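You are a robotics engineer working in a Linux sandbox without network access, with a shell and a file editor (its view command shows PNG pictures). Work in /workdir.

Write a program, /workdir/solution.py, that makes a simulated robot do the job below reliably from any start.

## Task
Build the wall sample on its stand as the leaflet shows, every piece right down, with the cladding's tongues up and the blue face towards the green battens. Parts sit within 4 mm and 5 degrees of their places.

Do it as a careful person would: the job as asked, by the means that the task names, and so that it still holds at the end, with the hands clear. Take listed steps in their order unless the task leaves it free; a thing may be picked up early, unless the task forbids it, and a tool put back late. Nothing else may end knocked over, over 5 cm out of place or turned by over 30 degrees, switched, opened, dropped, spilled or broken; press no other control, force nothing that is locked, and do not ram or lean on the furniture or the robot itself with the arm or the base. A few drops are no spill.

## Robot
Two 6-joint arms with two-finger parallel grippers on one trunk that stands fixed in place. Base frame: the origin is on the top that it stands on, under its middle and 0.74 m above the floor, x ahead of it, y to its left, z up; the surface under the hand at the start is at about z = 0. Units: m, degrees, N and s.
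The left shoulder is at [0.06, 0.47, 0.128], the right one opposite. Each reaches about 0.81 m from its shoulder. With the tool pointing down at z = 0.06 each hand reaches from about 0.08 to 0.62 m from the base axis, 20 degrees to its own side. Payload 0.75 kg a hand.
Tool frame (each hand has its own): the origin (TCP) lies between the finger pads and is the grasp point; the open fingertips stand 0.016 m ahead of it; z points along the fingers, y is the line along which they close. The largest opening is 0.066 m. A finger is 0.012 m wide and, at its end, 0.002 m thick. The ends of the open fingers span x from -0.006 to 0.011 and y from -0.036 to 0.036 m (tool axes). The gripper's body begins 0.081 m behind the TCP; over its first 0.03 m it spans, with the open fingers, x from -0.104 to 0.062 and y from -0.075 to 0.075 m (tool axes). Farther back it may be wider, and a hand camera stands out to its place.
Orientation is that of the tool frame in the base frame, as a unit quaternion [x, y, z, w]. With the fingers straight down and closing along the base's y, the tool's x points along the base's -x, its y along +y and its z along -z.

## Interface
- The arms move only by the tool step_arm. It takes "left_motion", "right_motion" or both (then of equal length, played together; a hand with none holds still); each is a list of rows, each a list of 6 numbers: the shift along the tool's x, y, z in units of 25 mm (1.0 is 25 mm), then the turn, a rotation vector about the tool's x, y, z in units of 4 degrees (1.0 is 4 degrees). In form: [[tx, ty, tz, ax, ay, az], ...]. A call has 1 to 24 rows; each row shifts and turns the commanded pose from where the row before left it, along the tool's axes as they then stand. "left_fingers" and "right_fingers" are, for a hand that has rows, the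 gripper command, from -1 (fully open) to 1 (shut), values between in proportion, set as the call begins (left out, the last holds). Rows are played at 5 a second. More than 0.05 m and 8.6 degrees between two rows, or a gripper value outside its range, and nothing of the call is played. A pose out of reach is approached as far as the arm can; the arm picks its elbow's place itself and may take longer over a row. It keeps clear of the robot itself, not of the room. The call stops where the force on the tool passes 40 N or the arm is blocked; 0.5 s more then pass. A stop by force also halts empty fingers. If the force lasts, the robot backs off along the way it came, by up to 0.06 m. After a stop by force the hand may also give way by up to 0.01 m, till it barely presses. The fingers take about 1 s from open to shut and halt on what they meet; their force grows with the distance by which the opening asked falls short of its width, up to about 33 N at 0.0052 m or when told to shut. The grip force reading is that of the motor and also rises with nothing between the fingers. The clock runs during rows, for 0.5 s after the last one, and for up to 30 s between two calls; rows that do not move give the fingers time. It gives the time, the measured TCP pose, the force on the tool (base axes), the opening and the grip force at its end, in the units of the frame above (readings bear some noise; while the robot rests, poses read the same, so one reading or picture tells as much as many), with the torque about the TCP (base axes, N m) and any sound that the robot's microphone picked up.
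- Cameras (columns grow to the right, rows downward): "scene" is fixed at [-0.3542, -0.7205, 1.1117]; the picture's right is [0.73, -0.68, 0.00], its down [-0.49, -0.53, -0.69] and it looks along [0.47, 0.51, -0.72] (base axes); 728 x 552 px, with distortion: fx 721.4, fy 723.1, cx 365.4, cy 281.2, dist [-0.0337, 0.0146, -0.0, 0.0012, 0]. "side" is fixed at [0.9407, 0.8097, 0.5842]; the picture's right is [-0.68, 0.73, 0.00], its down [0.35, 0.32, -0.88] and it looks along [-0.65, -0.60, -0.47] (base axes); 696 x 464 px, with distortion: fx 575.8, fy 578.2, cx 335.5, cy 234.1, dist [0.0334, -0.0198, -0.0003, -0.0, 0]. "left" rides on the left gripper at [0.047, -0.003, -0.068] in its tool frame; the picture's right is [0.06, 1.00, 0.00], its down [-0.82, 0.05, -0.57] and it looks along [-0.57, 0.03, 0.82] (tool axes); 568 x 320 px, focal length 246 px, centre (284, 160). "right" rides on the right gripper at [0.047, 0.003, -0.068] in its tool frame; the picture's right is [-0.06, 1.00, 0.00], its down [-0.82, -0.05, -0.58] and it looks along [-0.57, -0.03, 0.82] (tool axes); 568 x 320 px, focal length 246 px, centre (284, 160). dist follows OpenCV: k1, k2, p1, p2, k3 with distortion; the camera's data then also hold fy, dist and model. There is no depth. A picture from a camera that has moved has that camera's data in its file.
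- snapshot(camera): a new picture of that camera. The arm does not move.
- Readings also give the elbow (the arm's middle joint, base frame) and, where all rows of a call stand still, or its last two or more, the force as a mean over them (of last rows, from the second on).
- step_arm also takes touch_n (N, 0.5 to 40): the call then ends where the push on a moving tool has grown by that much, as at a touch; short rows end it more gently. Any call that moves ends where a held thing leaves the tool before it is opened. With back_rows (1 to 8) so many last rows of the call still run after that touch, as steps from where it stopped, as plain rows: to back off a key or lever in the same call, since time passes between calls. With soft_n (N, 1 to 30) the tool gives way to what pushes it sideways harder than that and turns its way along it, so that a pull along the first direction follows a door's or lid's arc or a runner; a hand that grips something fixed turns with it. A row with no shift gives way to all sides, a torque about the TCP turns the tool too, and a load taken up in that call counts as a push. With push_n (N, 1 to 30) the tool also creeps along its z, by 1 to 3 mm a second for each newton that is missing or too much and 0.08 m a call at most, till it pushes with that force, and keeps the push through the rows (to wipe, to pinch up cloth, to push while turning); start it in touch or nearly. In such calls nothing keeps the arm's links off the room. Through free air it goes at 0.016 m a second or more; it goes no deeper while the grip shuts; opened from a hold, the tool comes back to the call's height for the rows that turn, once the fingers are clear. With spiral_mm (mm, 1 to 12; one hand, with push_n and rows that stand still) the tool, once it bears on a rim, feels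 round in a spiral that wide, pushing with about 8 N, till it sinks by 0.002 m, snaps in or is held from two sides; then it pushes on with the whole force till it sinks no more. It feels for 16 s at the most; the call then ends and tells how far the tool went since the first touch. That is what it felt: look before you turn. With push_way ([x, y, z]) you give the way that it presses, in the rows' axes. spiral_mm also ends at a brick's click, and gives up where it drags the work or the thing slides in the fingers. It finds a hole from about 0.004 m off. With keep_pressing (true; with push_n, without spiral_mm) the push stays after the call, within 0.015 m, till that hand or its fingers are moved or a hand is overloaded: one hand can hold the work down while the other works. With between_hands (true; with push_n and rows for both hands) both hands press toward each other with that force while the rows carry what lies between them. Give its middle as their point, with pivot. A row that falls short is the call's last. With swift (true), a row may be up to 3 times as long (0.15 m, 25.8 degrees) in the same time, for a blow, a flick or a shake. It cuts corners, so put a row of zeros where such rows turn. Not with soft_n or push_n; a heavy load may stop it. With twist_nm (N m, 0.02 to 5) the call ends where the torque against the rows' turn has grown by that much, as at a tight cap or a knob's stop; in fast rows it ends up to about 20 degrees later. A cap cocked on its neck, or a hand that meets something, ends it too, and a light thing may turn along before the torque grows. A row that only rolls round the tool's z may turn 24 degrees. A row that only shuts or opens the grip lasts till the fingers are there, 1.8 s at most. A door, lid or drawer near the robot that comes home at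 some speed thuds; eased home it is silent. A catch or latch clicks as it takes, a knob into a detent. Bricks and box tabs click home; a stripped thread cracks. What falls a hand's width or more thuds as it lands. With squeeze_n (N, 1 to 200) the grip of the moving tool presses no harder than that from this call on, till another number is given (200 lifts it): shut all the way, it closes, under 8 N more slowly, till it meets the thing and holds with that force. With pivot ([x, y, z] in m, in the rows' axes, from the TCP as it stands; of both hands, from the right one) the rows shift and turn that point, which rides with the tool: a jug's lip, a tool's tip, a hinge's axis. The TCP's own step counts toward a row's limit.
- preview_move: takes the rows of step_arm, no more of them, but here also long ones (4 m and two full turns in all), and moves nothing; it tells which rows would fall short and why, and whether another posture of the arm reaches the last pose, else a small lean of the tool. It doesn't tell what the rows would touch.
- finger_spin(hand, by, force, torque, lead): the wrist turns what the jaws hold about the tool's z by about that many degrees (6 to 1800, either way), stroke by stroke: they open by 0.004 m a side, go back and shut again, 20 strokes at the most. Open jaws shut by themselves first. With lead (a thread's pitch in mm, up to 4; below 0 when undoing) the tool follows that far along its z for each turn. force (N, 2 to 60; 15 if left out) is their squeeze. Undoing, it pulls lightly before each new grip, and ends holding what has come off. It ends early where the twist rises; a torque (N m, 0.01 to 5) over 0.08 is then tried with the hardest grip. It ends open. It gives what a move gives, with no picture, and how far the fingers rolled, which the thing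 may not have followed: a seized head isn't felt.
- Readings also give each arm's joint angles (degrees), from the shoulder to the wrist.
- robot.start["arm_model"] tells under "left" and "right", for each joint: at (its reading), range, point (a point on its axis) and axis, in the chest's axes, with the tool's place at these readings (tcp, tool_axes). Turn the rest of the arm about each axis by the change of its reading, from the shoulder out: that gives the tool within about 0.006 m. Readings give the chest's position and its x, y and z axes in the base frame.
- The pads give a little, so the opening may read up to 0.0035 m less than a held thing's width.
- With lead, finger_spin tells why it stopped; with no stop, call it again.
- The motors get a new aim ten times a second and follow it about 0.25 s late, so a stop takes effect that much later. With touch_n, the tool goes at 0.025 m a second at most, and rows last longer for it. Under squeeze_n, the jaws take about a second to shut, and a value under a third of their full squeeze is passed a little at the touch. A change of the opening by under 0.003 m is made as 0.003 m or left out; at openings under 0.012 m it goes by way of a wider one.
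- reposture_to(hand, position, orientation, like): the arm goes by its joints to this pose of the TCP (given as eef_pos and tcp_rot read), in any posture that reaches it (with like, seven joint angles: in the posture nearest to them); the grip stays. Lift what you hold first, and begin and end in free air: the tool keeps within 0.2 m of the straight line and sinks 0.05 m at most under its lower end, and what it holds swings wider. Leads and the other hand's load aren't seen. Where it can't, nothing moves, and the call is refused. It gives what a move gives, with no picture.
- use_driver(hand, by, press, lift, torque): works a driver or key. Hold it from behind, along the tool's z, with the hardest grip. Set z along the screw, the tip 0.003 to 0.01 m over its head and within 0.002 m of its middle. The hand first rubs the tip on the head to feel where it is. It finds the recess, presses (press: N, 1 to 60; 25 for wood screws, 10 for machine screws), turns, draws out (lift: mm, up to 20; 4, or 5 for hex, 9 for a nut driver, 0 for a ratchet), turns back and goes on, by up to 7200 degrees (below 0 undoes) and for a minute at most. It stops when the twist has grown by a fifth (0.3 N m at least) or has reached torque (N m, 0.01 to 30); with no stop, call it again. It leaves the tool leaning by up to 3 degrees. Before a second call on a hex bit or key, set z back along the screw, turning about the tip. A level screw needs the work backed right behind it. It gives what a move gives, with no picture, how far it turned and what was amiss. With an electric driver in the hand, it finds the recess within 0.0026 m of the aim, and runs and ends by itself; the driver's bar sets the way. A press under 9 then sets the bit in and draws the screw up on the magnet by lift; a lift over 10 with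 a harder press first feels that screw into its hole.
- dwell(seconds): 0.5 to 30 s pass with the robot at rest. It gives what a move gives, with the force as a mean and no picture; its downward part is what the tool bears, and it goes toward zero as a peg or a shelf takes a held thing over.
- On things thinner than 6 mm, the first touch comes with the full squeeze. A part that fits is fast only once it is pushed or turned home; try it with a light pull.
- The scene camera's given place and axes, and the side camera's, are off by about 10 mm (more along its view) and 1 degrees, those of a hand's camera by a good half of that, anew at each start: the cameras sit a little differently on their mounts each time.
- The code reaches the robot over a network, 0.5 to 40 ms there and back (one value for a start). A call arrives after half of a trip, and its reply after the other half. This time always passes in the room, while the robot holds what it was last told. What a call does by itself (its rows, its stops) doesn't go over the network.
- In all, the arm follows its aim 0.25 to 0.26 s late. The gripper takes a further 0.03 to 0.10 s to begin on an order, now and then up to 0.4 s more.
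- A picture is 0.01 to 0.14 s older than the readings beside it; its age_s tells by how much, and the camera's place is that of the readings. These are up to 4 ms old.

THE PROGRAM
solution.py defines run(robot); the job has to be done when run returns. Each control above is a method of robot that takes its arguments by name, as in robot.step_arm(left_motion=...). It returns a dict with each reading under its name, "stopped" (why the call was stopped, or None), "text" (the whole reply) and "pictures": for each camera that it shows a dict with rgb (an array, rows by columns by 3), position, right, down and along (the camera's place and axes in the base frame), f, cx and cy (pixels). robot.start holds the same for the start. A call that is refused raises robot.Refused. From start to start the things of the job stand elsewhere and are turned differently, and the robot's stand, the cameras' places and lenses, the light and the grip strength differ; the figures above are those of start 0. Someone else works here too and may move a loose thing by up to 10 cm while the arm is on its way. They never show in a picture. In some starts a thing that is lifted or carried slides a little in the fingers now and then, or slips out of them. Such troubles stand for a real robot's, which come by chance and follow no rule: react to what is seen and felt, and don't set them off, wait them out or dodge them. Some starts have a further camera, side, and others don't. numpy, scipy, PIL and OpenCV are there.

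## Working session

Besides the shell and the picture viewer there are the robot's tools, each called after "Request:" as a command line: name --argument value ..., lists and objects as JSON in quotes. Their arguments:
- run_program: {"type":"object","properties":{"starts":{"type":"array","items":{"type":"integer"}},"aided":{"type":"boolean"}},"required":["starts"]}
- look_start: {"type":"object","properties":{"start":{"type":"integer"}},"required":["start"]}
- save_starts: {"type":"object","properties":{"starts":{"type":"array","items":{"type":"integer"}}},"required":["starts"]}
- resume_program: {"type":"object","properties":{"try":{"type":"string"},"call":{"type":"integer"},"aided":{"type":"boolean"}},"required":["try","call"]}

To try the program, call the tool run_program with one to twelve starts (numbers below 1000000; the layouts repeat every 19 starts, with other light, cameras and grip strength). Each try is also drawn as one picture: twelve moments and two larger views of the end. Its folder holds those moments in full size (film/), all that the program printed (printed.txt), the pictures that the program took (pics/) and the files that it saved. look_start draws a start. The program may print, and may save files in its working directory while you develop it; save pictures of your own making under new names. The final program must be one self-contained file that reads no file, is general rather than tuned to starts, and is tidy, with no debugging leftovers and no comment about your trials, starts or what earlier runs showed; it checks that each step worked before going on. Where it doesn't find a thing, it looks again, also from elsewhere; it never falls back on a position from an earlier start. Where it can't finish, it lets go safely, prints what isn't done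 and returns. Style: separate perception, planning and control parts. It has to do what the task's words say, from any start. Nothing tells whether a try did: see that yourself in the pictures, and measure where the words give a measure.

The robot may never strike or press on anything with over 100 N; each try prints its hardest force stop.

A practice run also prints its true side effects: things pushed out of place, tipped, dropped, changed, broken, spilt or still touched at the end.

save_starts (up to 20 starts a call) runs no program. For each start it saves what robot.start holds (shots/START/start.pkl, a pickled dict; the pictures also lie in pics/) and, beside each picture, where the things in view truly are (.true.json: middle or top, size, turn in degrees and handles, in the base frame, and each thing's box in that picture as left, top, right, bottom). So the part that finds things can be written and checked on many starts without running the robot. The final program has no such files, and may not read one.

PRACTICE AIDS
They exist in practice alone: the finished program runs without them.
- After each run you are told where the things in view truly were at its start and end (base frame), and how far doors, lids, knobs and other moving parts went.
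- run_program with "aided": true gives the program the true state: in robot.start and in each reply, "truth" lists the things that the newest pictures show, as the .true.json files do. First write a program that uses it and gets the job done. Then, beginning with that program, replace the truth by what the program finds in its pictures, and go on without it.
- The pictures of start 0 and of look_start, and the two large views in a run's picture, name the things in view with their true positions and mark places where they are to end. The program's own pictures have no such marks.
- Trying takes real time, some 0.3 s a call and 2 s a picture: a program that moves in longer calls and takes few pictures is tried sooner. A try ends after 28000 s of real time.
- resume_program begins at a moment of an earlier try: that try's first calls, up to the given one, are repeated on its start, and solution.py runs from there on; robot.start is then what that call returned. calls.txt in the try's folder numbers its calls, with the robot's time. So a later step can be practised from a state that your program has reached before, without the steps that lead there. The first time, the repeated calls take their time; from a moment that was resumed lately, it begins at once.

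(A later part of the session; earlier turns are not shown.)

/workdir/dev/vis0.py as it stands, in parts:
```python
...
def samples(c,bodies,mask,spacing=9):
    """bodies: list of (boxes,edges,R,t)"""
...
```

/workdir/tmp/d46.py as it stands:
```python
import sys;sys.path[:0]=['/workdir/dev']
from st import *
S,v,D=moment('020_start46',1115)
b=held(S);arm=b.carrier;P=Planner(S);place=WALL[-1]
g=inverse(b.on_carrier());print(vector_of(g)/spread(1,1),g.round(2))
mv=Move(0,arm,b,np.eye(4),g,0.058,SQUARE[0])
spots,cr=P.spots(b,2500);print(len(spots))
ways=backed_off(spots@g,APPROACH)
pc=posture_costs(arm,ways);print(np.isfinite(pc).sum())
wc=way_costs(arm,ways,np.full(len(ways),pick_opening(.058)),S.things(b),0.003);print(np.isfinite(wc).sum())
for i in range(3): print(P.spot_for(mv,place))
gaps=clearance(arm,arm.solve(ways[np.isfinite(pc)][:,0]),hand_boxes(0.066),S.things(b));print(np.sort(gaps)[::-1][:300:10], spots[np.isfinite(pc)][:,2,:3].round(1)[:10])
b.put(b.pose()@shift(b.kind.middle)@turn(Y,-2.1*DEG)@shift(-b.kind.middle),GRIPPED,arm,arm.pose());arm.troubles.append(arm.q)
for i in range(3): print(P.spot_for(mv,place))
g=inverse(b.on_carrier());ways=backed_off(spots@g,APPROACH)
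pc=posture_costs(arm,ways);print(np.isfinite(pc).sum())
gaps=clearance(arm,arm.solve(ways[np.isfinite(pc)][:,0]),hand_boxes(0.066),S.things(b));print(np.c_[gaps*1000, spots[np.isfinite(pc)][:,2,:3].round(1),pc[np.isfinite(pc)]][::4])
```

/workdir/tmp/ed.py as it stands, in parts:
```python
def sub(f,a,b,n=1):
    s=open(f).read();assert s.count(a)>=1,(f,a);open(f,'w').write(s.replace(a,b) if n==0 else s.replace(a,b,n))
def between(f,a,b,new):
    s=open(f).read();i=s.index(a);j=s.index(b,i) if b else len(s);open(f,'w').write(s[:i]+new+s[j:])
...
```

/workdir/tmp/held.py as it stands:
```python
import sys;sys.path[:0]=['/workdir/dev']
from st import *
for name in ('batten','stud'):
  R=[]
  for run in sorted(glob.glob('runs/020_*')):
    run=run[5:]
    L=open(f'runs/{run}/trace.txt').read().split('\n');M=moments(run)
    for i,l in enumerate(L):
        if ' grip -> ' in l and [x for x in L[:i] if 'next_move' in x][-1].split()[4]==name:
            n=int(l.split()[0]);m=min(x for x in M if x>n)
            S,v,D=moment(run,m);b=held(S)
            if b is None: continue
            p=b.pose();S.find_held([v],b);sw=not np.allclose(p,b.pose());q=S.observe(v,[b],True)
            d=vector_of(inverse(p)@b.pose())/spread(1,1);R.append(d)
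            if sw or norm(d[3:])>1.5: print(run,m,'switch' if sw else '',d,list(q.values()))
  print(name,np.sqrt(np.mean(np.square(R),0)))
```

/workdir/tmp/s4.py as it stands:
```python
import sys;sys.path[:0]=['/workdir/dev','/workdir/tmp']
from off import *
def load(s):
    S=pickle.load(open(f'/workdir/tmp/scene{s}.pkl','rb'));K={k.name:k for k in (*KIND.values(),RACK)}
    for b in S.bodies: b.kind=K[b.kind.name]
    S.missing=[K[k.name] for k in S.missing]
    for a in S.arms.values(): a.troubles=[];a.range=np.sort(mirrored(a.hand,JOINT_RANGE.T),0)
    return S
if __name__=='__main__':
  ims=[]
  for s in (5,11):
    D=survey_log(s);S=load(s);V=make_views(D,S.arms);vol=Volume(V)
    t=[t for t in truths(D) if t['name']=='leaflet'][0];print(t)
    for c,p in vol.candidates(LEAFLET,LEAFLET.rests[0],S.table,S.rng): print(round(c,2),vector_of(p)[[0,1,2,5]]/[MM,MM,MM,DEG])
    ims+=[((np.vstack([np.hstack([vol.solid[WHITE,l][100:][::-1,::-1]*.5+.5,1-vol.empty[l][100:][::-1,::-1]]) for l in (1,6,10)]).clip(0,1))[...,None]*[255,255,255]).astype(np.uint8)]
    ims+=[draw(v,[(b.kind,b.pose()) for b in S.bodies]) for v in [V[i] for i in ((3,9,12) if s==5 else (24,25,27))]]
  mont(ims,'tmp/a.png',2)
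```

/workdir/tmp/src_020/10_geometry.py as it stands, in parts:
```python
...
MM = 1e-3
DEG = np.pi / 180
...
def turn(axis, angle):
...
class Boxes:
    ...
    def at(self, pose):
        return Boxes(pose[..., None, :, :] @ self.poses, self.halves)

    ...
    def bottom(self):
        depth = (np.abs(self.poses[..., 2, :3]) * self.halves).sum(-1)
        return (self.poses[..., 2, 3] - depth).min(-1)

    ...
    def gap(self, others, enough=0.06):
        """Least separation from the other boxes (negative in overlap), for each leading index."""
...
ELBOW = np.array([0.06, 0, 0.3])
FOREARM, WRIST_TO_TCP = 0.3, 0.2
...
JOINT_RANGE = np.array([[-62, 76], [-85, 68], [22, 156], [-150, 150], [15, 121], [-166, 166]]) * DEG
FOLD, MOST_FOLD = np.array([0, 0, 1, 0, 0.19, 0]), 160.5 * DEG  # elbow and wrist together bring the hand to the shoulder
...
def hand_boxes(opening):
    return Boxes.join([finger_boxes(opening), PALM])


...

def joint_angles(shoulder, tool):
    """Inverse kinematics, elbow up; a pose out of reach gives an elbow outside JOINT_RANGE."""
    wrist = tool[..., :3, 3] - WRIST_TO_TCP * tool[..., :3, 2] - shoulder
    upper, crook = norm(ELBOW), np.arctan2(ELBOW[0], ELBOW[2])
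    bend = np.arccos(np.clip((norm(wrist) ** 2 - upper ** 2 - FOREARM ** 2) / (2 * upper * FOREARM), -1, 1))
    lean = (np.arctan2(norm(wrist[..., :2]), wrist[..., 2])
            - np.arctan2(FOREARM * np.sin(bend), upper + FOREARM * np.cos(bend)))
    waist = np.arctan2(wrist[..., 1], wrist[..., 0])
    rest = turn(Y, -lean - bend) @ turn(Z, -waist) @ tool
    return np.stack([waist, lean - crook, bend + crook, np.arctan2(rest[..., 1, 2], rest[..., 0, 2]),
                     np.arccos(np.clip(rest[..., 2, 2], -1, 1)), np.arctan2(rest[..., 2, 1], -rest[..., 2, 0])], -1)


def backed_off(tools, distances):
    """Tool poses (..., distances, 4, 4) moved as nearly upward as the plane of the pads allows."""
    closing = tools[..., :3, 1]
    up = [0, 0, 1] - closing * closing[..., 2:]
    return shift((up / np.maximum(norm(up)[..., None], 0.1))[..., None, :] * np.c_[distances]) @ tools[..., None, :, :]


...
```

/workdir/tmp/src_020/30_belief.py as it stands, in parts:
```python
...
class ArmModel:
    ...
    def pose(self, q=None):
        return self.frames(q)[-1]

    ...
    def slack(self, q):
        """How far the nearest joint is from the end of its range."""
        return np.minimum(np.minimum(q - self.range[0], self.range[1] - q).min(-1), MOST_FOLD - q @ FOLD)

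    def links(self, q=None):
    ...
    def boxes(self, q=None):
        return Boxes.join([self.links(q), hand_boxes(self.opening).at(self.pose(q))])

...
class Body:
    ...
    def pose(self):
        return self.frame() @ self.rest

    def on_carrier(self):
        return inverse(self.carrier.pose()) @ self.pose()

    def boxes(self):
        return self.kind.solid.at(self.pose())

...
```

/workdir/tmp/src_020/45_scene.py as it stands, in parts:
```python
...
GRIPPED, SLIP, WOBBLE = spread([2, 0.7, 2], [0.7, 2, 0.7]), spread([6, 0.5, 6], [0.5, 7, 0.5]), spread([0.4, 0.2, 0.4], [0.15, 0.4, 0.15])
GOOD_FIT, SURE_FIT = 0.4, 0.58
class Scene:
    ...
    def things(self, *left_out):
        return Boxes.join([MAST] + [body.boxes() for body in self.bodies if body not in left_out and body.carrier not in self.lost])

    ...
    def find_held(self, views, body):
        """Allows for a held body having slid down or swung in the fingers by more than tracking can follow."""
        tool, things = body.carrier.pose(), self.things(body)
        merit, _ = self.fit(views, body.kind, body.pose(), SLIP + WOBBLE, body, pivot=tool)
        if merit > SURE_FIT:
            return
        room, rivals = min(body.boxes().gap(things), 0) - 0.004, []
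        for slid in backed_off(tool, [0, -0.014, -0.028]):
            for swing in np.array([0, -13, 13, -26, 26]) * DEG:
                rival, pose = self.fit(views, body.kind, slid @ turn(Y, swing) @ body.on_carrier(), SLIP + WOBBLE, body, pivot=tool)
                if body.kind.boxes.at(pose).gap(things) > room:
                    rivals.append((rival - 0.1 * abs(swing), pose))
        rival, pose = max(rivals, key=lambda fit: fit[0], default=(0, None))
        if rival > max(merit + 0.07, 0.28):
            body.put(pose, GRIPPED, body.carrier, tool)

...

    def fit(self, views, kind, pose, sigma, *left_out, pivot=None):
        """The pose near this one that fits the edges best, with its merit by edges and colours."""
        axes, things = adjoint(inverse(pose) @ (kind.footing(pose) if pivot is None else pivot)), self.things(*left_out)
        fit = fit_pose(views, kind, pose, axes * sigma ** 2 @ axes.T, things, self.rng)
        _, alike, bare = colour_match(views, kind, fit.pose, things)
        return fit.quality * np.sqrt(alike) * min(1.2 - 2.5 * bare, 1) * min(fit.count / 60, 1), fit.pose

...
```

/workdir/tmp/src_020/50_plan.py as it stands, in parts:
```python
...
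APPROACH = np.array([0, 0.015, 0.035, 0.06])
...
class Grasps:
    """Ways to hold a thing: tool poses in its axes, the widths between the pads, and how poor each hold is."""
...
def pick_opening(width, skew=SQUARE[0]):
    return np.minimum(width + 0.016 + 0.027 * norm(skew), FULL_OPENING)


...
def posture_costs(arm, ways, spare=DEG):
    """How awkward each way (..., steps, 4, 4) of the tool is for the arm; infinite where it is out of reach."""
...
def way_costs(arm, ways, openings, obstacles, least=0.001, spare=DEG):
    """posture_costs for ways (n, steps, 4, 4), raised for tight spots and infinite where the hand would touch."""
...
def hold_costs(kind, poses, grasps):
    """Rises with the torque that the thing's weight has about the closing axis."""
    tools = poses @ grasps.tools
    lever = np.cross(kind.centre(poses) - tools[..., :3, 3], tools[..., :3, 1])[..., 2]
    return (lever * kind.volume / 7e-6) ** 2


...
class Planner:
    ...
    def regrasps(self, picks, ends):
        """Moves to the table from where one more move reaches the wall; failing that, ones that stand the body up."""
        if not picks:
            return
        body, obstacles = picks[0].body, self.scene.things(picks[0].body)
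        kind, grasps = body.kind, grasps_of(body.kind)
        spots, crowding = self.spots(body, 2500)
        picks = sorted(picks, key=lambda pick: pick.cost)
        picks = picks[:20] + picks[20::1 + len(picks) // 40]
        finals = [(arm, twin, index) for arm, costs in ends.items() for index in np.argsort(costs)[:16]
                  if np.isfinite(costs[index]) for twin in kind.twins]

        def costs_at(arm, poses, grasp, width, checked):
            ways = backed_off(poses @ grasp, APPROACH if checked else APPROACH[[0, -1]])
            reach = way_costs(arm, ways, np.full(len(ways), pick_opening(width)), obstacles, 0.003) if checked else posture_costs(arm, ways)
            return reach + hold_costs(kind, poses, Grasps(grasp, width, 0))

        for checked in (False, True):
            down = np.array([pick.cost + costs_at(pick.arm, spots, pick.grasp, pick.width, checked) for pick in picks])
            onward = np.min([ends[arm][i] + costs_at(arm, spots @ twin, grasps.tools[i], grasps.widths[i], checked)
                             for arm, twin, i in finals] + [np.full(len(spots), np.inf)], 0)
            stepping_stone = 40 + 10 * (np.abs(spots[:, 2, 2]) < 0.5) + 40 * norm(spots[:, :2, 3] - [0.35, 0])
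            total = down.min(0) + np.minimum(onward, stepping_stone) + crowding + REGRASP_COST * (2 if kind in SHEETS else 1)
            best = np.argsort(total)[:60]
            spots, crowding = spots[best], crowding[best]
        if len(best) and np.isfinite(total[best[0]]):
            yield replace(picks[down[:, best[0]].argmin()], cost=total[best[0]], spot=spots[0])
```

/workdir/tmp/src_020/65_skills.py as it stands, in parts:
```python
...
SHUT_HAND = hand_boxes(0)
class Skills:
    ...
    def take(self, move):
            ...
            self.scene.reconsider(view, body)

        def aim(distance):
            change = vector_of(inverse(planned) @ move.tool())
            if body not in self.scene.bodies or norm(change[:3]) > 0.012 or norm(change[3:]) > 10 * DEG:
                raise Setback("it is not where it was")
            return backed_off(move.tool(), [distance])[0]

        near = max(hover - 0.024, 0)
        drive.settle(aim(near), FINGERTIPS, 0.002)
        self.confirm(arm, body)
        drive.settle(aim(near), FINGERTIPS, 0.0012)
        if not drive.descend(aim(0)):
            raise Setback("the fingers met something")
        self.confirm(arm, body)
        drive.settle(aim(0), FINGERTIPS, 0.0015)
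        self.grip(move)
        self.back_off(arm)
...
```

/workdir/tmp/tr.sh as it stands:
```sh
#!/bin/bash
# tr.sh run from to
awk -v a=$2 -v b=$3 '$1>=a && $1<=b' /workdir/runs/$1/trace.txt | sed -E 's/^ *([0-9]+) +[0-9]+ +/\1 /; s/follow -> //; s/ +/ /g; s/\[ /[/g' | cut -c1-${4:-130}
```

```bash
cd /workdir && grep -H "left the tool\|slipped" runs/0{14,15,16,18,19,20}_*/trace.txt | grep PRINT | cut -c1-120; ls -d runs/0{14,15,16,18,19,20}_* | wc -l; for r in $(grep -l "left the tool" runs/0{14,15,16,18,19,20}_*/trace.txt); do echo $r; grep -n "STOPPED\|grip -> " $r | awk '/STOPPED/{print g" grips before; "$0} /grip ->/{g++}' | cut -c1-220; done
```

```text
runs/016_start12/trace.txt: 803 2148 PRINT Trying the top plate again: the right arm stopped: stopped in row 11 (right h
runs/016_start4/trace.txt: 543 1557 PRINT Trying the fibre board again: the right arm stopped: stopped in row 5 (right h
runs/018_start21/trace.txt: 317  987 PRINT Trying the cladding board again: the left arm stopped: stopped in row 5 (left
runs/018_start27/trace.txt: 309 1026 PRINT Trying the cladding board again: the left arm stopped: stopped in row 9 (left
runs/018_start27/trace.txt: 384 1272 PRINT Trying the cladding board again: the left arm stopped: stopped in row 6 (left
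runs/018_start36/trace.txt: 831 2325  PRINT Freeing the left hand again: the left arm stopped: stopped in row 17 (left h
runs/018_start37/trace.txt: 111  539 PRINT Trying the plasterboard again: the left arm stopped: stopped in row 7 (left h
runs/019_start20/trace.txt: 106  463 PRINT Trying the plasterboard again: the left arm stopped: stopped in row 10 (left 
runs/020_start48/trace.txt: 286 1135 PRINT Trying the cladding board again: the right arm stopped: stopped in row 6 (rig
41
runs/016_start12/trace.txt
14 grips before; 1061: 803 2148  STOPPED stopped in row 11 (right hand): the held thing left the tool; the commanded pose is now the measured one
runs/016_start4/trace.txt
10 grips before; 718: 543 1557   STOPPED stopped in row 5 (right hand): the held thing left the tool; the commanded pose is now the measured one
runs/018_start21/trace.txt
5 grips before; 402: 317  987  STOPPED stopped in row 5 (left hand): the held thing left the tool; the commanded pose is now the measured one [([0.243, -0.045, 0.1277], 0.0, [4.1, -12.7, 3.2])] sition: [0.0001, -0.0001, 
runs/018_start27/trace.txt
4 grips before; 373: 309 1026  STOPPED stopped in row 9 (left hand): the held thing left the tool; the commanded pose is now the measured one [([0.5095, 0.5215, 0.1041], 0.0, [1.5, -0.2, -0.3])] .0001, 0.0001, 0.128]
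6 grips before; 492: 384 1272   STOPPED stopped in row 6 (left hand): the held thing left the tool; the commanded pose is now the measured one [([0.1246, 0.1673, 0.1034], 0.0, [-0.1, -3.2, 0.3])] osition: [-0.0001, 0.000
runs/018_start36/trace.txt
9 grips before; 1128: 831 2325   STOPPED stopped in row 17 (left hand): the held thing left the tool; the commanded pose is now the measured one [([0.5084, 0.474, 0.2077], 0.0, [-4.6, 0.5, -3.0])]  position: [0.0, 0.0002
runs/018_start37/trace.txt
2 grips before; 101: 111  539  STOPPED stopped in row 7 (left hand): the held thing left the tool; the commanded pose is now the measured one [([0.5263, 0.4186, 0.2497], 0.0, [-0.5, -1.1, 0.0])] hest position: [0.0, 0.0,
runs/019_start20/trace.txt
2 grips before; 102: 106  463   STOPPED stopped in row 10 (left hand): the held thing left the tool; the commanded pose is now the measured one [([0.4426, 0.1187, 0.2068], 0.0, [0.7, -2.2, 1.9])] osition: [-0.0, -0.0001,
runs/020_start48/trace.txt
4 grips before; 375: 286 1135  STOPPED stopped in row 6 (right hand): the held thing left the tool; the commanded pose is now the measured one [([0.289, -0.1433, 0.1155], 0.0, [-2.1, -1.7, -1.4])] position: [-0.0001, 0.0grep: runs/015_*/trace.txt: No such file or directory
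grep: runs/015_*/trace.txt: No such file or directory
```

```bash
cd /workdir && for a in "018_start37 85 175" "019_start20 85 175" "016_start4 520 620" "018_start36 815 870"; do echo "== $a"; tmp/tr.sh $a 190 | grep -v "stand n\|leafle\|rack n" | grep -v "^[0-9]* [lr]T* n" | grep -v "fingers\|post_obs\|back_off" | grep -v "see . \(stud\|batten\|cladd\|top\|insul\)" | head -28; done
```

```text
== 018_start37 85 175
86 see l plaste n22 q 0.86/0.87 d [0.1 0. 0. 0. 0. 0.1] err[1.5 -3. 1.5] yaw-0.6 tilt 0.2/0
88 press 
90 let_go 
94 see l plaste n48 q 0.86/0.87 d [-0.8 2.7 0.5 -0. -0. 0.2] err[1.1 -0.6 -0.3] yaw0.1 tilt 0.2/0
94 next_move -> plasterboard left w12 lean60 cost8 at[496.8 482.4 113. ] grasp[0. 0. 113.] 
94 take 
98 see l plaste n77 q 0.88/0.88 d [-1. -1.5 0. 0. 0.5 -0. ] err[2.3 -1.1 -0.2] yaw0.1 tilt 0.5/0
101 see l plaste n56 q 0.86/0.86 d [-0. -0.3 0.2 -0.2 -0. -0. ] err[2.2 -1.3 -0.1] yaw0.1 tilt 0.5/0
106 see l plaste n52 q 0.87/0.88 d [-0.2 0.2 0.1 -0.1 -0. -0.1] err[1.9 -1.2 -0. ] yaw0.0 tilt 0.5/0
107 grip -> slid [1.4 0. -0.3 0. 0.3 -0. ]
110 see l plaste n20 q 0.92/0.93 d [0.2 -0.6 0.6 -0.3 0.1 0.1] err[1.5 -1.4 1.3] yaw-0.3 tilt 1.1/1
110 insert 
111 STOPPED stopped in row 7 (left hand): the held thing left the tool; the commanded pose is now the measured one [([0.5263, 0.4186, 0.2497], 0.0, [-0.5, -1.1, 0.0])] hest position: [0.0, 0
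111 follow raised Setback('the left arm stopped: stopped in row 7 (left hand): the held thing left the tool; the commanded pose is now the measured one')
111 insert raised Setback('the left arm stopped: stopped in row 7 (left hand): the held thing left the tool; the commanded pose is now the measured one')
111 PRINT Trying the plasterboard again: the left arm stopped: stopped in row 7 (left hand): the held thing left the tool; the commanded pose is now the measured one.
111 recover 
111 let_go 
114 seat plasterboard
114 lose plasterboard
114 seat -> False
116 tour 
134 see l strand n16 q 0.83/0.84 d [-0. -1. 0.9 -0.1 0. 0.1] err[1. -0.9 0.1] yaw-0.3 tilt 0.1/0
134 see l strand n24 q 0.70/0.71 d [0.2 -0.2 -0. -0. 0. 0. ] err[1. -0.9 0.1] yaw-0.3 tilt 0.1/0
134 see l fibre n32 q 0.86/0.86 d [0.2 -0.6 0.1 -0. -0. -0. ] err[0.4 -1. 0.6] yaw-0.3 tilt 0.1/0
134 see l strand n27 q 0.92/0.92 d [-0.1 0.5 0.1 0. 0. -0. ] err[0.9 -0.9 0.1] yaw-0.3 tilt 0.1/0
134 see r fibre n46 q 0.49/0.55 d [0.7 0.1 -0.2 -0. -0.1 -0.1] err[0.4 -0.8 0.5] yaw-0.3 tilt 0.1/0
134 see r strand n23 q 0.58/0.59 d [-0.8 -0.2 -0.3 0. 0.1 -0. ] err[1.1 -0.8 0.1] yaw-0.4 tilt 0.1/0
== 019_start20 85 175
88 see l plaste n45 q 0.91/0.91 d [0.5 1.4 0.3 0. -0. -0.1] err[1.2 1. 0.3] yaw-0.1 tilt 0.1/0
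88 see l fibre n16 q 0.62/0.62 d [0.3 0. 0.3 0. -0. 0. ] err[-0.4 2.2 1.2] yaw0.4 tilt 0.1/0
88 next_move -> plasterboard left w12 lean45 cost17 at[444.3 122.4 98. ] grasp[0. -18. 98.] spot[456.1 -64.4 0. ]
88 take 
92 see l plaste n66 q 0.91/0.91 d [-0.6 0.2 0.1 0.3 0.2 0.2] err[1.2 1.2 0.4] yaw0.0 tilt 0.3/0
94 see l plaste n64 q 0.91/0.91 d [0. -0. 0.1 -0.1 0. -0.1] err[1.2 1.1 0.4] yaw-0.0 tilt 0.3/0
102 see l plaste n44 q 0.89/0.90 d [0.1 -0. 0.2 -0.1 0. 0. ] err[1.2 1.1 0.5] yaw-0.0 tilt 0.3/0
104 grip -> slid [-1.1 -0. 0.3 0. -0.3 -0. ]
106 STOPPED stopped in row 10 (left hand): the held thing left the tool; the commanded pose is now the measured one [([0.4426, 0.1187, 0.2068], 0.0, [0.7, -2.2, 1.9])] osition: [-0.0, -0.000
106 follow raised Setback('the left arm stopped: stopped in row 10 (left hand): the held thing left the tool; the commanded pose is now the measured one')
106 take raised Setback('the left arm stopped: stopped in row 10 (left hand): the held thing left the tool; the commanded pose is now the measured one')
106 PRINT Trying the plasterboard again: the left arm stopped: stopped in row 10 (left hand): the held thing left the tool; the commanded pose is now the measured one.
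106 recover 
106 let_go 
109 seat plasterboard
109 lose plasterboard
109 seat -> False
111 tour 
131 see l strand n42 q 0.82/0.83 d [0.3 -0.1 -0.2 -0. -0. -0. ] err[-0.5 2.9 0.9] yaw0.4 tilt 0.1/0
131 see l strand n26 q 0.77/0.80 d [0.2 0.4 -0.2 0.1 0. 0.1] err[-0.6 2.9 0.9] yaw0.4 tilt 0.1/0
131 see l fibre n32 q 0.86/0.87 d [-0.1 -0.2 0.1 -0. 0. -0. ] err[-0.2 2.1 1.1] yaw0.4 tilt 0.1/0
131 see l strand n26 q 0.93/0.95 d [-0.1 0.1 0.1 -0. 0. -0. ] err[-0.6 2.9 0.9] yaw0.4 tilt 0.1/0
131 see r fibre n41 q 0.53/0.59 d [-0.7 -0.7 0.4 -0.1 0.1 -0. ] err[-0.1 1.9 1.2] yaw0.4 tilt 0.1/0
131 see r strand n23 q 0.73/0.74 d [0.7 0.7 0.5 0.1 -0.1 -0. ] err[-0.6 2.8 1. ] yaw0.4 tilt 0.1/0
131 see r fibre n26 q 0.71/0.72 d [0.4 0.1 -0.4 0.1 -0. 0.1] err[0. 1.9 1.2] yaw0.4 tilt 0.1/0
131 see r fibre n34 q 0.82/0.82 d [-0.6 -0.2 0.6 -0.1 0.1 0. ] err[-0. 1.9 1.1] yaw0.4 tilt 0.1/0
131 see r fibre n58 q 0.85/0.85 d [0.3 0.4 -0.4 -0. -0. -0.1] err[-0. 2. 1.1] yaw0.5 tilt 0.1/0
131 see r strand n32 q 0.71/0.71 d [-0.2 -0.4 -0.5 0. 0. -0. ] err[-0.5 2.9 0.8] yaw0.5 tilt 0.1/0
== 016_start4 520 620
520 press 
522 let_go 
526 see l fibre n77 q 0.80/0.83 d [-0.3 -2.1 0.1 -0. 0.2 -0. ] err[0.2 0.5 -0.2] yaw-0.0 tilt 0.3/0
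526 next_move -> fibre board right w22 lean60 cost16 at[444.1 43.4 165. ] grasp[0. 0. 165.] spot[357.1 -323.2 0. ]
526 take 
531 see r fibre n89 q 0.75/0.76 d [0.1 1.6 1.6 -0.4 -0.3 0.1] err[-1.3 -1.2 0. ] yaw0.2 tilt 0.4/0
534 see r fibre n113 q 0.76/0.77 d [0.8 -0. 0.2 0.1 -0.3 -0.1] err[-1.3 -0.8 0.1] yaw0.2 tilt 0.4/0
540 see r fibre n70 q 0.85/0.85 d [0.1 -0.1 0.1 0.1 0. -0.1] err[-1.2 -0.7 0.1] yaw0.1 tilt 0.3/0
541 grip -> slid [0.5 0. -0.9 0. 0.1 0. ]
543 STOPPED stopped in row 5 (right hand): the held thing left the tool; the commanded pose is now the measured one
543 follow raised Setback('the right arm stopped: stopped in row 5 (right hand): the held thing left the tool; the commanded pose is now the measured one')
543 take raised Setback('the right arm stopped: stopped in row 5 (right hand): the held thing left the tool; the commanded pose is now the measured one')
543 PRINT Trying the fibre board again: the right arm stopped: stopped in row 5 (right hand): the held thing left the tool; the commanded pose is now the measured one.
543 recover 
543 let_go 
546 seat fibre board
546 lose fibre board
546 seat -> False
548 tour 
565 search 7
565 search -> missing []
565 next_move -> fibre board right w22 lean45 cost20 at[446.4 30.5 150. ] grasp[0. -18. 150.] spot[404.8 -500.7 0. ]
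565 take 
570 see r fibre n49 q 0.68/0.72 d [-0.3 1.2 0.9 0.5 -0.2 -0. ] err[-0.5 -1.9 0.5] yaw-0.0 tilt 0.5/0
573 see r fibre n64 q 0.76/0.78 d [-0.1 0.1 0.2 -0.3 -0.1 0. ] err[-0.7 -2.3 0.6] yaw-0.0 tilt 0.2/0
579 see r fibre n34 q 0.04/0.00 d [0. 0. -0.2 0. 0. -0. ] err[-0.7 -2.3 0.6] yaw-0.0 tilt 0.2/0
581 grip -> slid [2.3 -0. 1.8 -0. 0.1 0. ]
584 see r fibre n30 q 0.04/0.05 d [-0. 0. -0. 0. 0. 0.] err[-2. -2. 0.2] yaw0.2 tilt 0.6/1
== 018_start36 815 870
818 see l fibre n49 q 0.79/0.85 d [0. -0.2 0.2 -0.1 0. -0. ] err[5. 0.2 0.8] yaw0.7 tilt 0.4/2
819 see r fibre n57 q 0.63/0.62 d [0.1 -0.8 0.5 -0.4 -0.1 -0.1] err[2.1 1.4 -0.2] yaw-0.2 tilt 0.9/2
821 see r fibre n56 q 0.61/0.64 d [0.6 1. -0.1 0.3 -0.2 -0.3] err[2. 2.8 -0.5] yaw-0.3 tilt 0.6/2
823 see r fibre n56 q 0.65/0.64 d [0.1 -3. 0.7 -1. -0.1 -0.1] err[1.8 1.5 -0.3] yaw-0.3 tilt 0.8/2
824 see l fibre n48 q 0.74/0.76 d [0. -0.4 0. -0.1 -0. 0.1] err[1.5 1.3 -0.2] yaw-0.2 tilt 0.7/2
825 see r fibre n55 q 0.65/0.64 d [0.1 -0.4 0.2 -0.2 -0. -0.1] err[1.6 1.2 0. ] yaw-0.3 tilt 0.5/2
826 insert raised Setback('it does not go in')
826 PRINT Trying the fibre board again: it does not go in.
826 recover 
826 set_down 
831 STOPPED stopped in row 17 (left hand): the held thing left the tool; the commanded pose is now the measured one [([0.5084, 0.474, 0.2077], 0.0, [-4.6, 0.5, -3.0])] position: [0.0, 0.0002
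831 follow raised Setback('the left arm stopped: stopped in row 17 (left hand): the held thing left the tool; the commanded pose is now the measured one')
831 set_down raised Setback('the left arm stopped: stopped in row 17 (left hand): the held thing left the tool; the commanded pose is now the measured one')
831 PRINT Freeing the left hand again: the left arm stopped: stopped in row 17 (left hand): the held thing left the tool; the commanded pose is now the measured one.
831 let_go 
834 seat fibre board
834 lose fibre board
834 seat -> False
836 tour 
855 search 7
855 search -> missing []
855 next_move -> None
855 lose fibre board
857 tour 
```

```bash
cd /workdir && cat > tmp/e6.py <<'E'
from ed import *
sub(B,'''        """How far the nearest joint is from the end of its range."""
        return np.minimum(np.minimum(q - self.range[0], self.range[1] - q).min(-1), MOST_FOLD - q @ FOLD)
''','''        """How far the nearest joint is from the end of its range; near full stretch, 4 mm of reach count as a degree."""
        reach_left = wrist_reach(JOINT_RANGE[2, 0]) - wrist_reach(q[..., 2])
        return np.minimum.reduce([(q - self.range[0]).min(-1), (self.range[1] - q).min(-1), MOST_FOLD - q @ FOLD, reach_left / 0.004 * DEG])
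''')
sub(G,'''def joint_angles(''','''def wrist_reach(elbow):
    """The wrist's distance from the shoulder at this elbow angle."""
    return np.hypot(ELBOW[X] + FOREARM * np.sin(elbow), ELBOW[Z] + FOREARM * np.cos(elbow))


def joint_angles(''')
between(P,'        def costs_at(arm, poses','        for checked in (False, True):','''        def costs_at(arm, poses, grasp, width, checked):
            ways, opening = backed_off(poses @ grasp, APPROACH if checked else APPROACH[[0, -1]]), pick_opening(width)
            costs = way_costs(arm, ways, np.full(len(ways), opening), obstacles, 0.002) if checked else posture_costs(arm, ways)
            reached = np.flatnonzero(np.isfinite(costs))
            costs[reached[hand_boxes(opening).at(ways[reached, 0]).bottom() < 0.002]] = np.inf
            return costs + hold_costs(kind, poses, Grasps(grasp, width, 0))

''')
sub(K,'''        near = max(hover - 0.024, 0)
''','''        heights = np.arange(0, hover + MM, 0.002)
        near = heights[np.minimum(SHUT_HAND.at(backed_off(planned, heights)).gap(body.boxes()), 0.007).argmax()]
''')
between(S,'        tool, things = body.carrier.pose(), self.things(body)\n        merit, _','        if merit > SURE_FIT','''        tool, things = body.carrier.pose(), self.things(body)

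        def fit(holder):
            return self.fit(views, body.kind, holder @ body.on_carrier(), SLIP + WOBBLE, body, pivot=tool, enough=35)

        merit, _ = fit(tool)
''')
sub(S,'rival, pose = self.fit(views, body.kind, slid @ turn(Y, swing) @ body.on_carrier(), SLIP + WOBBLE, body, pivot=tool)','rival, pose = fit(slid @ turn(Y, swing))')
sub(S,'''*left_out, pivot=None):
        """The pose near this one that fits the edges best, with its merit by edges and colours."""''','''*left_out, pivot=None, enough=60):
        """The pose near this one that fits the edges best, with its merit by colours and by enough edge samples."""''')
sub(S,'min(fit.count / 60, 1)','min(fit.count / enough, 1)')
E
(cd tmp; python3 e6.py); sed -n 105,150p src/10_geometry.py; python3 tmp/held.py; python3 tmp/d46.py | tail -48 | head -14; cat dev/mock.py
```

```text
    @staticmethod
    def of(*limits):
        """From rows of (x0, x1, y0, y1, z0, z1) in millimetres."""
        limits = np.reshape(limits, (-1, 3, 2)) * MM
        return Boxes(shift(limits.mean(2)), np.abs(limits[..., 1] - limits[..., 0]) / 2)

    @staticmethod
    def join(groups):
        return Boxes(np.concatenate([g.poses for g in groups], -3), np.concatenate([g.halves for g in groups]))

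    def __getitem__(self, which):
        return Boxes(self.poses[..., which, :, :], self.halves[which])

    def at(self, pose):
        return Boxes(pose[..., None, :, :] @ self.poses, self.halves)

    def grown(self, margin):
        return Boxes(self.poses, self.halves + margin)

    def corners(self):
        return transform(self.poses, CORNERS * self.halves[:, None])

    def bottom(self):
        depth = (np.abs(self.poses[..., 2, :3]) * self.halves).sum(-1)
        return (self.poses[..., 2, 3] - depth).min(-1)

    def top(self):
        return self.corners()[..., 2].max((-1, -2))

    def edges(self):
        pairs = [(a, b) for a in range(8) for b in range(a) if bin(a ^ b).count("1") == 1]
        return self.corners()[:, pairs].reshape(-1, 2, 3)

    def local(self, points):
        """Coordinates (3, boxes, points) of points in the axes of each box."""
        to_local = inverse(self.poses).swapaxes(0, 1)[:3]
        return to_local[..., :3] @ points.T + to_local[..., 3:]

    def distance(self, points):
        """Signed distance of each point from the nearest box, taken along that box's axes."""
        return (np.abs(self.local(points)) - self.halves.T[..., None]).max(0).min(0)

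    def hide(self, eye, points):
        """Which points the boxes hide from the eye."""
        start = self.local(points)
batten [0.62 0.71 0.92 0.25 0.23 0.08]
stud [0.57 0.67 0.52 0.17 0.26 0.13]
[[ 0.98  0.21  0.    0.44]
 [-0.21  0.98  0.   -0.5 ]
 [ 0.    0.    1.    0.  ]
 [ 0.    0.    0.    1.  ]]
[[-1.    0.07  0.    0.44]
 [-0.07 -1.    0.   -0.47]
 [ 0.    0.    1.    0.  ]
 [ 0.    0.    0.    1.  ]]
[[-0.97 -0.24  0.    0.46]
 [ 0.24 -0.97  0.   -0.51]
 [ 0.    0.    1.    0.  ]
 [ 0.    0.    0.    1.  ]]
138
[[ 32.65   0.     1.     0.     2.52]
"""Runs the job on a perfect kinematic robot with perfect perception: tests planning only."""
import sys;sys.path[:0]=['/workdir/dev','/workdir/tmp']
from s4 import *
import traceback
class Mock:
    Refused=RuntimeError
    def __init__(s,start):
        s.start=start;s.pose={h:read_pose(start,h) for h in HANDS};s.open={h:.066 for h in HANDS};s.calls=0;s.pics=0;s.rows=0;s.width=0;s.worst=[]
    def step_arm(s,**k):
        s.calls+=1
        for h in HANDS:
            if f'{h}_motion' in k:
                for r in k[f'{h}_motion']: s.pose[h]=s.pose[h]@pose_of(np.array(r)*Drive.ROW_UNITS);s.rows+=1
            if f'{h}_fingers' in k: s.open[h]=max(.033*(1-k[f'{h}_fingers']),s.width)
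        r=dict(stopped=None,text='')
        for h in HANDS: r.update({f'{h}_eef_pos':s.pose[h][:3,3],f'{h}_tcp_rot':Rotation.from_matrix(s.pose[h][:3,:3]).as_quat(),f'{h}_gripper_width':s.open[h]})
        return r
def work(s,verbose=False):
    D=survey_log(s);R=Mock(D['start']);S=load(s);S.lost=[];S.rng=np.random.default_rng(int(os.environ.get('SEED',0)));out=[f'{s}:'];t0=time.time()
    sol.Scene=lambda start:S
    sol.print=lambda *a:out.append('<<'+' '.join(map(str,a))+'>>')
    Drive.PLAY=Drive.PLAY_BY_REACH=np.zeros(6)
    Drive.press=lambda d,tool,f:d.glide(tool)
    J=Job(R);K=J.skills
    for a in K.arms:
        a.q=mirrored(a.hand,PARKED);R.pose[a.hand]=link_frames(a.shoulder,a.q)[-1];K.drives[a].aim=R.pose[a.hand]
    def picture(arm):
        R.pics+=1;v=View(D['start']['pictures'][arm.hand],arm,S.other(arm));return imagined(v,arm.q)
    K.picture=picture;S.observe=lambda *a,**k:{};S.reconsider=S.find_held=lambda *a:None;J.survey=lambda:None;S.search=lambda v:[S.add(b.kind,b.pose(),FLAT) for b in list(S.lost)]
    K.tour=lambda stops:[picture(K.arms[0])]
    def fr(views,body,pose): body.put(pose,FLAT,body.carrier);return 1
    S.find_released=fr
    g=K.grip
    def grip(m):
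        R.width=m.width;g(m);R.width=0
        out.append(f"{m.body.kind.name[:2]}.{m.arm.hand[0].upper()}{m.width/MM:.0f}@{np.arccos(-m.tool()[2,2])/DEG:.0f}={m.cost:.0f}"+(f"~{(m.skew/DEG).round()}" if m.skew.any() else ""))
    K.grip=grip
    po=K.post_observer
    def post(body,way):
        po(body,way);o=S.other(body.carrier);st=S.all_of(STAND)[0]
        out.append('[%.1f%s%.0f]'%(expected_error(picture(o),body,st.pose()@way.stops[-1],st,S.things(body,st))/MM,'-|+'[1+int(np.sign(way.stops[-1][2,1]))],way.end[2,3]/MM))
    K.post_observer=post
    r0=sol.route
    def route(arm,a,b,carried,obs,*x):
        t=time.time();p=r0(arm,a,b,carried,obs,*x)
        if p is None or time.time()-t>3:
            pickle.dump((arm,a,b,carried,obs),open(f'/workdir/tmp/route_{s}_{R.calls}.pkl','wb'));out.append(f'(route {R.calls} {time.time()-t:.0f}s)')
        if p is None and os.environ.get('STOP'): raise Unfinished('route')
        if p is not None:
            P=np.array([a,*p]);g=clearance(arm,np.concatenate([np.linspace(u,v,40) for u,v in zip(P,P[1:])]),carried,obs)
            if g.min()<.012: out.append(f'(gap {g[0]/MM:.0f}/{g.min()/MM:.0f}/{g[-1]/MM:.0f})')
        return p
    sol.route=route
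    try: J.build();J.stand_clear()
    except Exception as e: out.append('FAIL '+(repr(e) if isinstance(e,Unfinished) else traceback.format_exc()))
    sol.route=r0
    return ' '.join(out)+f' calls {R.calls} rows {R.rows} pics {R.pics} {time.time()-t0:.0f}s'
if __name__=='__main__':
    from multiprocessing import Pool
    for o in Pool(2,maxtasksperchild=1).imap(work,list(map(int,sys.argv[1:])) or STARTS,1): print(o,flush=True)
```

```bash
cd /workdir && (timeout 1500 python3 dev/mock.py > tmp/mock.txt 2>&1; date; cut -c1-420 tmp/mock.txt)
```

```text
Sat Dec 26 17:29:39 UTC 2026
0: (gap 60/8/11) pl.L12@7=8 [0.9+12] st.L15@11=1 [0.9+12] cl.L19@30=23 [0.8+104] cl.L19@30=19 [0.9+108] cl.R19@21=13 cl.L19@30=5 [0.9+114] ba.L38@14=2 [1.1|12] ba.L38@135=14 ba.L38@14=3 [1.3|12] fi.L22@14=2 [1.0+12] in.R60@30=12 in.L60@7=4 [1.0|64] st.L30@30=4 [1.9|64] st.R30@45=5 [1.6|64] to.R58@30=6 [1.1|184] calls 450 rows 2914 pics 245 55s
1: pl.L12@7=58 pl.L12@21=57 pl.R12@45=6 [0.9-12] st.L15@21=56 st.R15@60=19 st.R15@0=1 [1.2+12] cl.R19@0=17 [0.9+80] cl.R19@0=13 [1.0+74] cl.R19@45=16 cl.R19@0=5 [0.8+114] ba.L38@30=3 [0.8|12] ba.L25@0=21~[ 0. 13.] ba.R38@30=7 [1.3|12] fi.L22@21=57 fi.R22@60=24 fi.R22@7=4 [0.9+12] in.R60@21=2 [1.1|64] st.R16@30=3 [0.9|64] st.R45@14=12 st.R16@45=6 [1.4|64] to.R58@7=4 [0.8|184] calls 584 rows 3829 pics 285 81s
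2: (gap 60/8/11) pl.L12@7=9 [0.9+12] st.L15@10=1 [1.0+12] cl.L19@21=4 [1.0+34] cl.R19@7=8 cl.L19@7=2 [0.9+74] cl.R19@7=8 cl.L19@21=2 [0.9+114] ba.L38@0=1 [1.0|12] ba.L38@0=2 [1.1|12] fi.L22@7=1 [1.0-12] in.R58@7=10 in.L60@21=4 [0.9|64] st.L16@21=2 [1.4|64] st.R30@45=7 [2.0|64] to.R58@17=14~[0. 8.] to.L58@7=3 [1.1|184] calls 498 rows 3347 pics 258 63s
3: pl.L12@7=1 [0.8-12] st.L15@7=2 [1.1-12] cl.R19@14=3 [1.1-34] (gap 31/8/8) cl.R19@0=3 [1.0-74] cl.R19@30=5 [0.9+114] ba.L38@14=3 [1.7|12] ba.L38@124=9 [1.2|12] fi.L22@7=4 [0.8-12] in.R60@21=10 in.L60@30=3 [1.0|64] st.R16@30=6 [1.1|64] st.R16@45=6 [1.2|64] to.R58@21=16 to.L58@111=7 [0.8|184] calls 469 rows 3002 pics 246 54s
4: pl.L12@7=3 [0.9-12] st.L15@21=8 [1.0-12] cl.R19@14=3 [1.0-34] cl.R19@7=1 [1.0-74] cl.R19@7=1 [1.0-114] ba.L38@30=5 [1.0|12] ba.L38@45=6 [1.1|12] fi.L22@30=18 fi.R22@30=5 [1.5-12] in.R60@7=6 [1.1|64] st.R16@7=5 [1.1|64] st.R16@30=4 [1.3|64] to.R58@45=11 [1.2|184] calls 432 rows 2874 pics 240 47s
5: (gap 60/10/10) pl.L12@0=9 [0.9-12] st.L15@11=1 [1.3-12] cl.L19@14=5 [1.0-34] cl.R19@21=6 [0.9-74] cl.R19@21=6 [0.9-114] ba.L38@0=2 [2.2|12] ba.L38@0=1 [2.4|12] fi.L22@0=2 [0.8-12] in.R58@7=8 in.L60@14=2 [1.6|64] st.L16@14=3 [1.5|64] st.L16@30=3 [1.6|64] to.R58@0=10 to.L58@14=3 [0.8|184] calls 451 rows 2830 pics 246 51s
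6: (gap 60/8/11) pl.L12@14=9 [1.1+12] st.L15@10=1 [1.2+12] cl.L19@21=5 [1.0+34] cl.L19@0=3 [1.0+74] cl.L19@31=4 [0.9-114] ba.L38@0=1 [0.9|12] ba.L38@7=3 [1.0|12] fi.L22@0=1 [1.2+12] in.R60@45=8 (gap 10/10/19) [1.2|64] st.R16@60=7 [0.9|64] st.R58@21=10 st.L16@30=4 [1.5|64] to.R58@0=9 to.L58@7=2 [1.3|184] calls 456 rows 3041 pics 246 48s
8: pl.L12@7=16 pl.R12@14=2 [0.8+12] st.L15@30=5 [0.9+12] cl.L19@30=11 cl.L19@14=3 [1.0-34] cl.R19@14=14 (gap 35/7/7) cl.L19@7=3 [1.0+74] cl.R19@7=56 cl.R19@0=54 cl.R19@30=15 (gap 60/11/11) cl.L19@7=3 [1.0+114] ba.L38@30=3 [0.8|12] ba.L38@45=13 ba.L38@14=2 [1.2|12] fi.L22@21=5 [0.9+12] in.R60@30=5 [1.1|64] st.R16@45=6 [1.5|64] st.R16@45=5 [1.0|64] to.R58@30=12~[ 0. 13.] [0.9|184] calls 557 rows 3771 pics 276 80s
9: pl.L12@6=1 [0.9-12] st.L15@14=3 [0.9-12] cl.R19@14=3 [1.0-34] cl.R19@0=2 [0.9-74] cl.R19@30=11 cl.R19@0=2 [0.9-114] ba.L38@21=3 [1.6|12] ba.L38@21=3 [1.8|12] fi.L22@7=5 [0.9-12] in.R58@0=13 in.L60@45=7 [1.5|64] st.R16@30=6 [1.3|64] st.L16@45=6 [1.3|64] to.R58@21=16 to.L58@120=6 [0.9|184] calls 475 rows 3075 pics 252 47s
10: pl.L12@1=1 [0.9-12] st.L15@7=2 [1.4-12] cl.R19@21=4 [1.2-34] cl.R19@14=3 [0.9-74] cl.R19@14=3 [1.0-114] ba.L38@14=2 [1.9|12] ba.L38@21=2 [1.9|12] fi.L22@7=4 [1.0-12] in.R60@0=12 in.L60@45=7 [1.9|64] st.L16@30=4 [1.8|64] st.L16@45=5 [1.1|64] (gap 60/8/8) to.R58@45=21 to.L58@111=6 [0.8|184] calls 452 rows 2831 pics 246 45s
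11: pl.L12@0=3 [0.9-12] st.L15@45=17 st.R15@0=3 [1.3-12] cl.R19@14=3 [1.0-34] cl.R19@7=2 [1.0-74] cl.R19@0=8~[ 0. 30.] [1.0-114] ba.L38@30=20 ba.R25@21=14 [1.0|22] ba.L38@30=6 [1.3|12] fi.L22@30=21 fi.R22@0=3 [1.0-12] in.R60@14=3 [1.3|64] st.L16@45=6 [1.2|64] st.R16@30=3 [1.3|64] to.R58@14=5 [1.2|184] calls 472 rows 3287 pics 251 51s
12: (gap 60/11/13) pl.L12@1=9 [0.9-12] st.L15@8=1 [1.1-12] cl.L19@14=3 [1.0-34] cl.L19@7=2 [1.0-74] cl.R19@7=8 cl.L19@7=2 [0.9-114] ba.L38@14=2 [1.9|12] ba.L38@0=1 [2.3|12] fi.L22@7=1 [0.8-12] in.R60@0=7 in.L60@21=2 [1.1|64] st.R58@7=8 st.L16@14=2 [1.7|64] st.L30@45=7 [1.0|64] to.R58@7=10 to.L58@14=3 [0.9|184] calls 501 rows 3292 pics 258 52s
13: pl.L12@7=4 [0.8+12] st.L15@45=21 st.R15@30=4 [1.5-12] cl.R19@14=5 [1.1-34] cl.R19@14=3 [1.0-74] (gap 35/9/9) cl.R19@7=4~[ 0. 13.] [1.0+114] ba.L38@30=6 [1.4|12] ba.L25@7=14 ba.L38@45=7 [1.3|12] fi.L22@7=60 fi.L22@75=25 fi.R22@21=3 [1.0-12] in.R60@14=5 [1.2|64] st.L16@45=6 [0.9|64] st.R45@0=17 st.R16@30=5 [1.2|64] to.R58@30=4 [1.3|184] calls 521 rows 3553 pics 264 56s
14: pl.L12@1=19 pl.L12@45=8 [0.9-12] st.L15@45=6 [1.0-12] cl.R19@30=8 [1.2+34] cl.R19@21=5 [0.9+74] cl.R19@48=8~[ 0. 21.] [0.9+114] ba.L38@0=3 [1.5|12] ba.L38@44=8~[ 0. 21.] [1.5|12] fi.L22@7=2 [1.0+12] in.R58@30=13 in.L60@7=5 [0.9|64] st.L30@30=5 [0.8|64] st.R45@7=9 st.L30@30=3 [1.6|64] to.R58@45=9 [1.0|184] calls 484 rows 3167 pics 252 54s
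15: (gap 60/9/13) pl.L12@8=7 [0.9+12] st.L15@10=1 [1.3+12] cl.L19@21=4 [1.2-34] cl.R19@14=9 cl.L19@0=2 [0.9+74] cl.R19@0=8 cl.L19@14=2 [0.9-114] ba.L38@7=1 [1.2|12] ba.L38@0=1 [1.1|12] fi.L22@7=1 [1.0+12] in.R60@45=9 [1.0|64] st.L16@60=7 [1.1|64] st.R16@45=7 [1.2|64] to.R58@0=15~[ -0. -13.] to.L58@21=4 [1.5|184] calls 483 rows 3334 pics 252 57s
16: pl.L12@7=2 [0.9-12] st.L15@14=4 [1.1-12] cl.R19@14=3 [1.0-34] cl.R19@7=2 [1.1-74] cl.R19@7=2 [1.1-114] ba.L25@21=10 ba.R38@21=3 [1.1|12] ba.L38@21=3 [1.3|12] fi.L22@21=19 fi.R22@14=7 [1.0-12] in.R60@14=5 [1.0|64] st.R16@30=5 [1.4|64] st.R16@30=6 [1.1|64] to.R58@0=6 [1.2|184] calls 462 rows 3178 pics 246 52s
17: (gap 60/10/10) pl.L12@0=9 [0.9+12] st.L15@10=1 [1.1-12] cl.L19@21=5 [1.2+34] cl.R19@7=8 cl.L19@7=2 [1.0+74] cl.R19@45=6 [0.9-114] ba.L38@0=1 [0.9|12] ba.L38@14=2 [1.0|12] fi.L22@7=1 [0.8-12] in.R60@7=11 in.L60@14=5 [1.1|64] st.L30@45=5 [1.4|64] st.R58@30=12 st.L30@45=5 [1.0|64] to.R58@7=10 to.L58@7=2 [0.9|184] calls 498 rows 3209 pics 258 59s
18: pl.L12@1=20 pl.L12@60=8 [0.8-12] st.L15@45=7 [0.9-12] cl.R19@14=3 [0.9+34] cl.R19@14=2 [1.0+74] cl.R19@30=3 [0.9+114] ba.L25@45=11 ba.R38@0=2 [1.3|12] ba.L38@7=5 [1.1|12] fi.L22@30=4 [0.8-12] in.R60@7=5 [0.9|64] st.R30@21=3 [1.7|64] st.R30@21=6 [1.0|64] to.R58@7=4 [0.9|184] calls 452 rows 2912 pics 246 53s
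```

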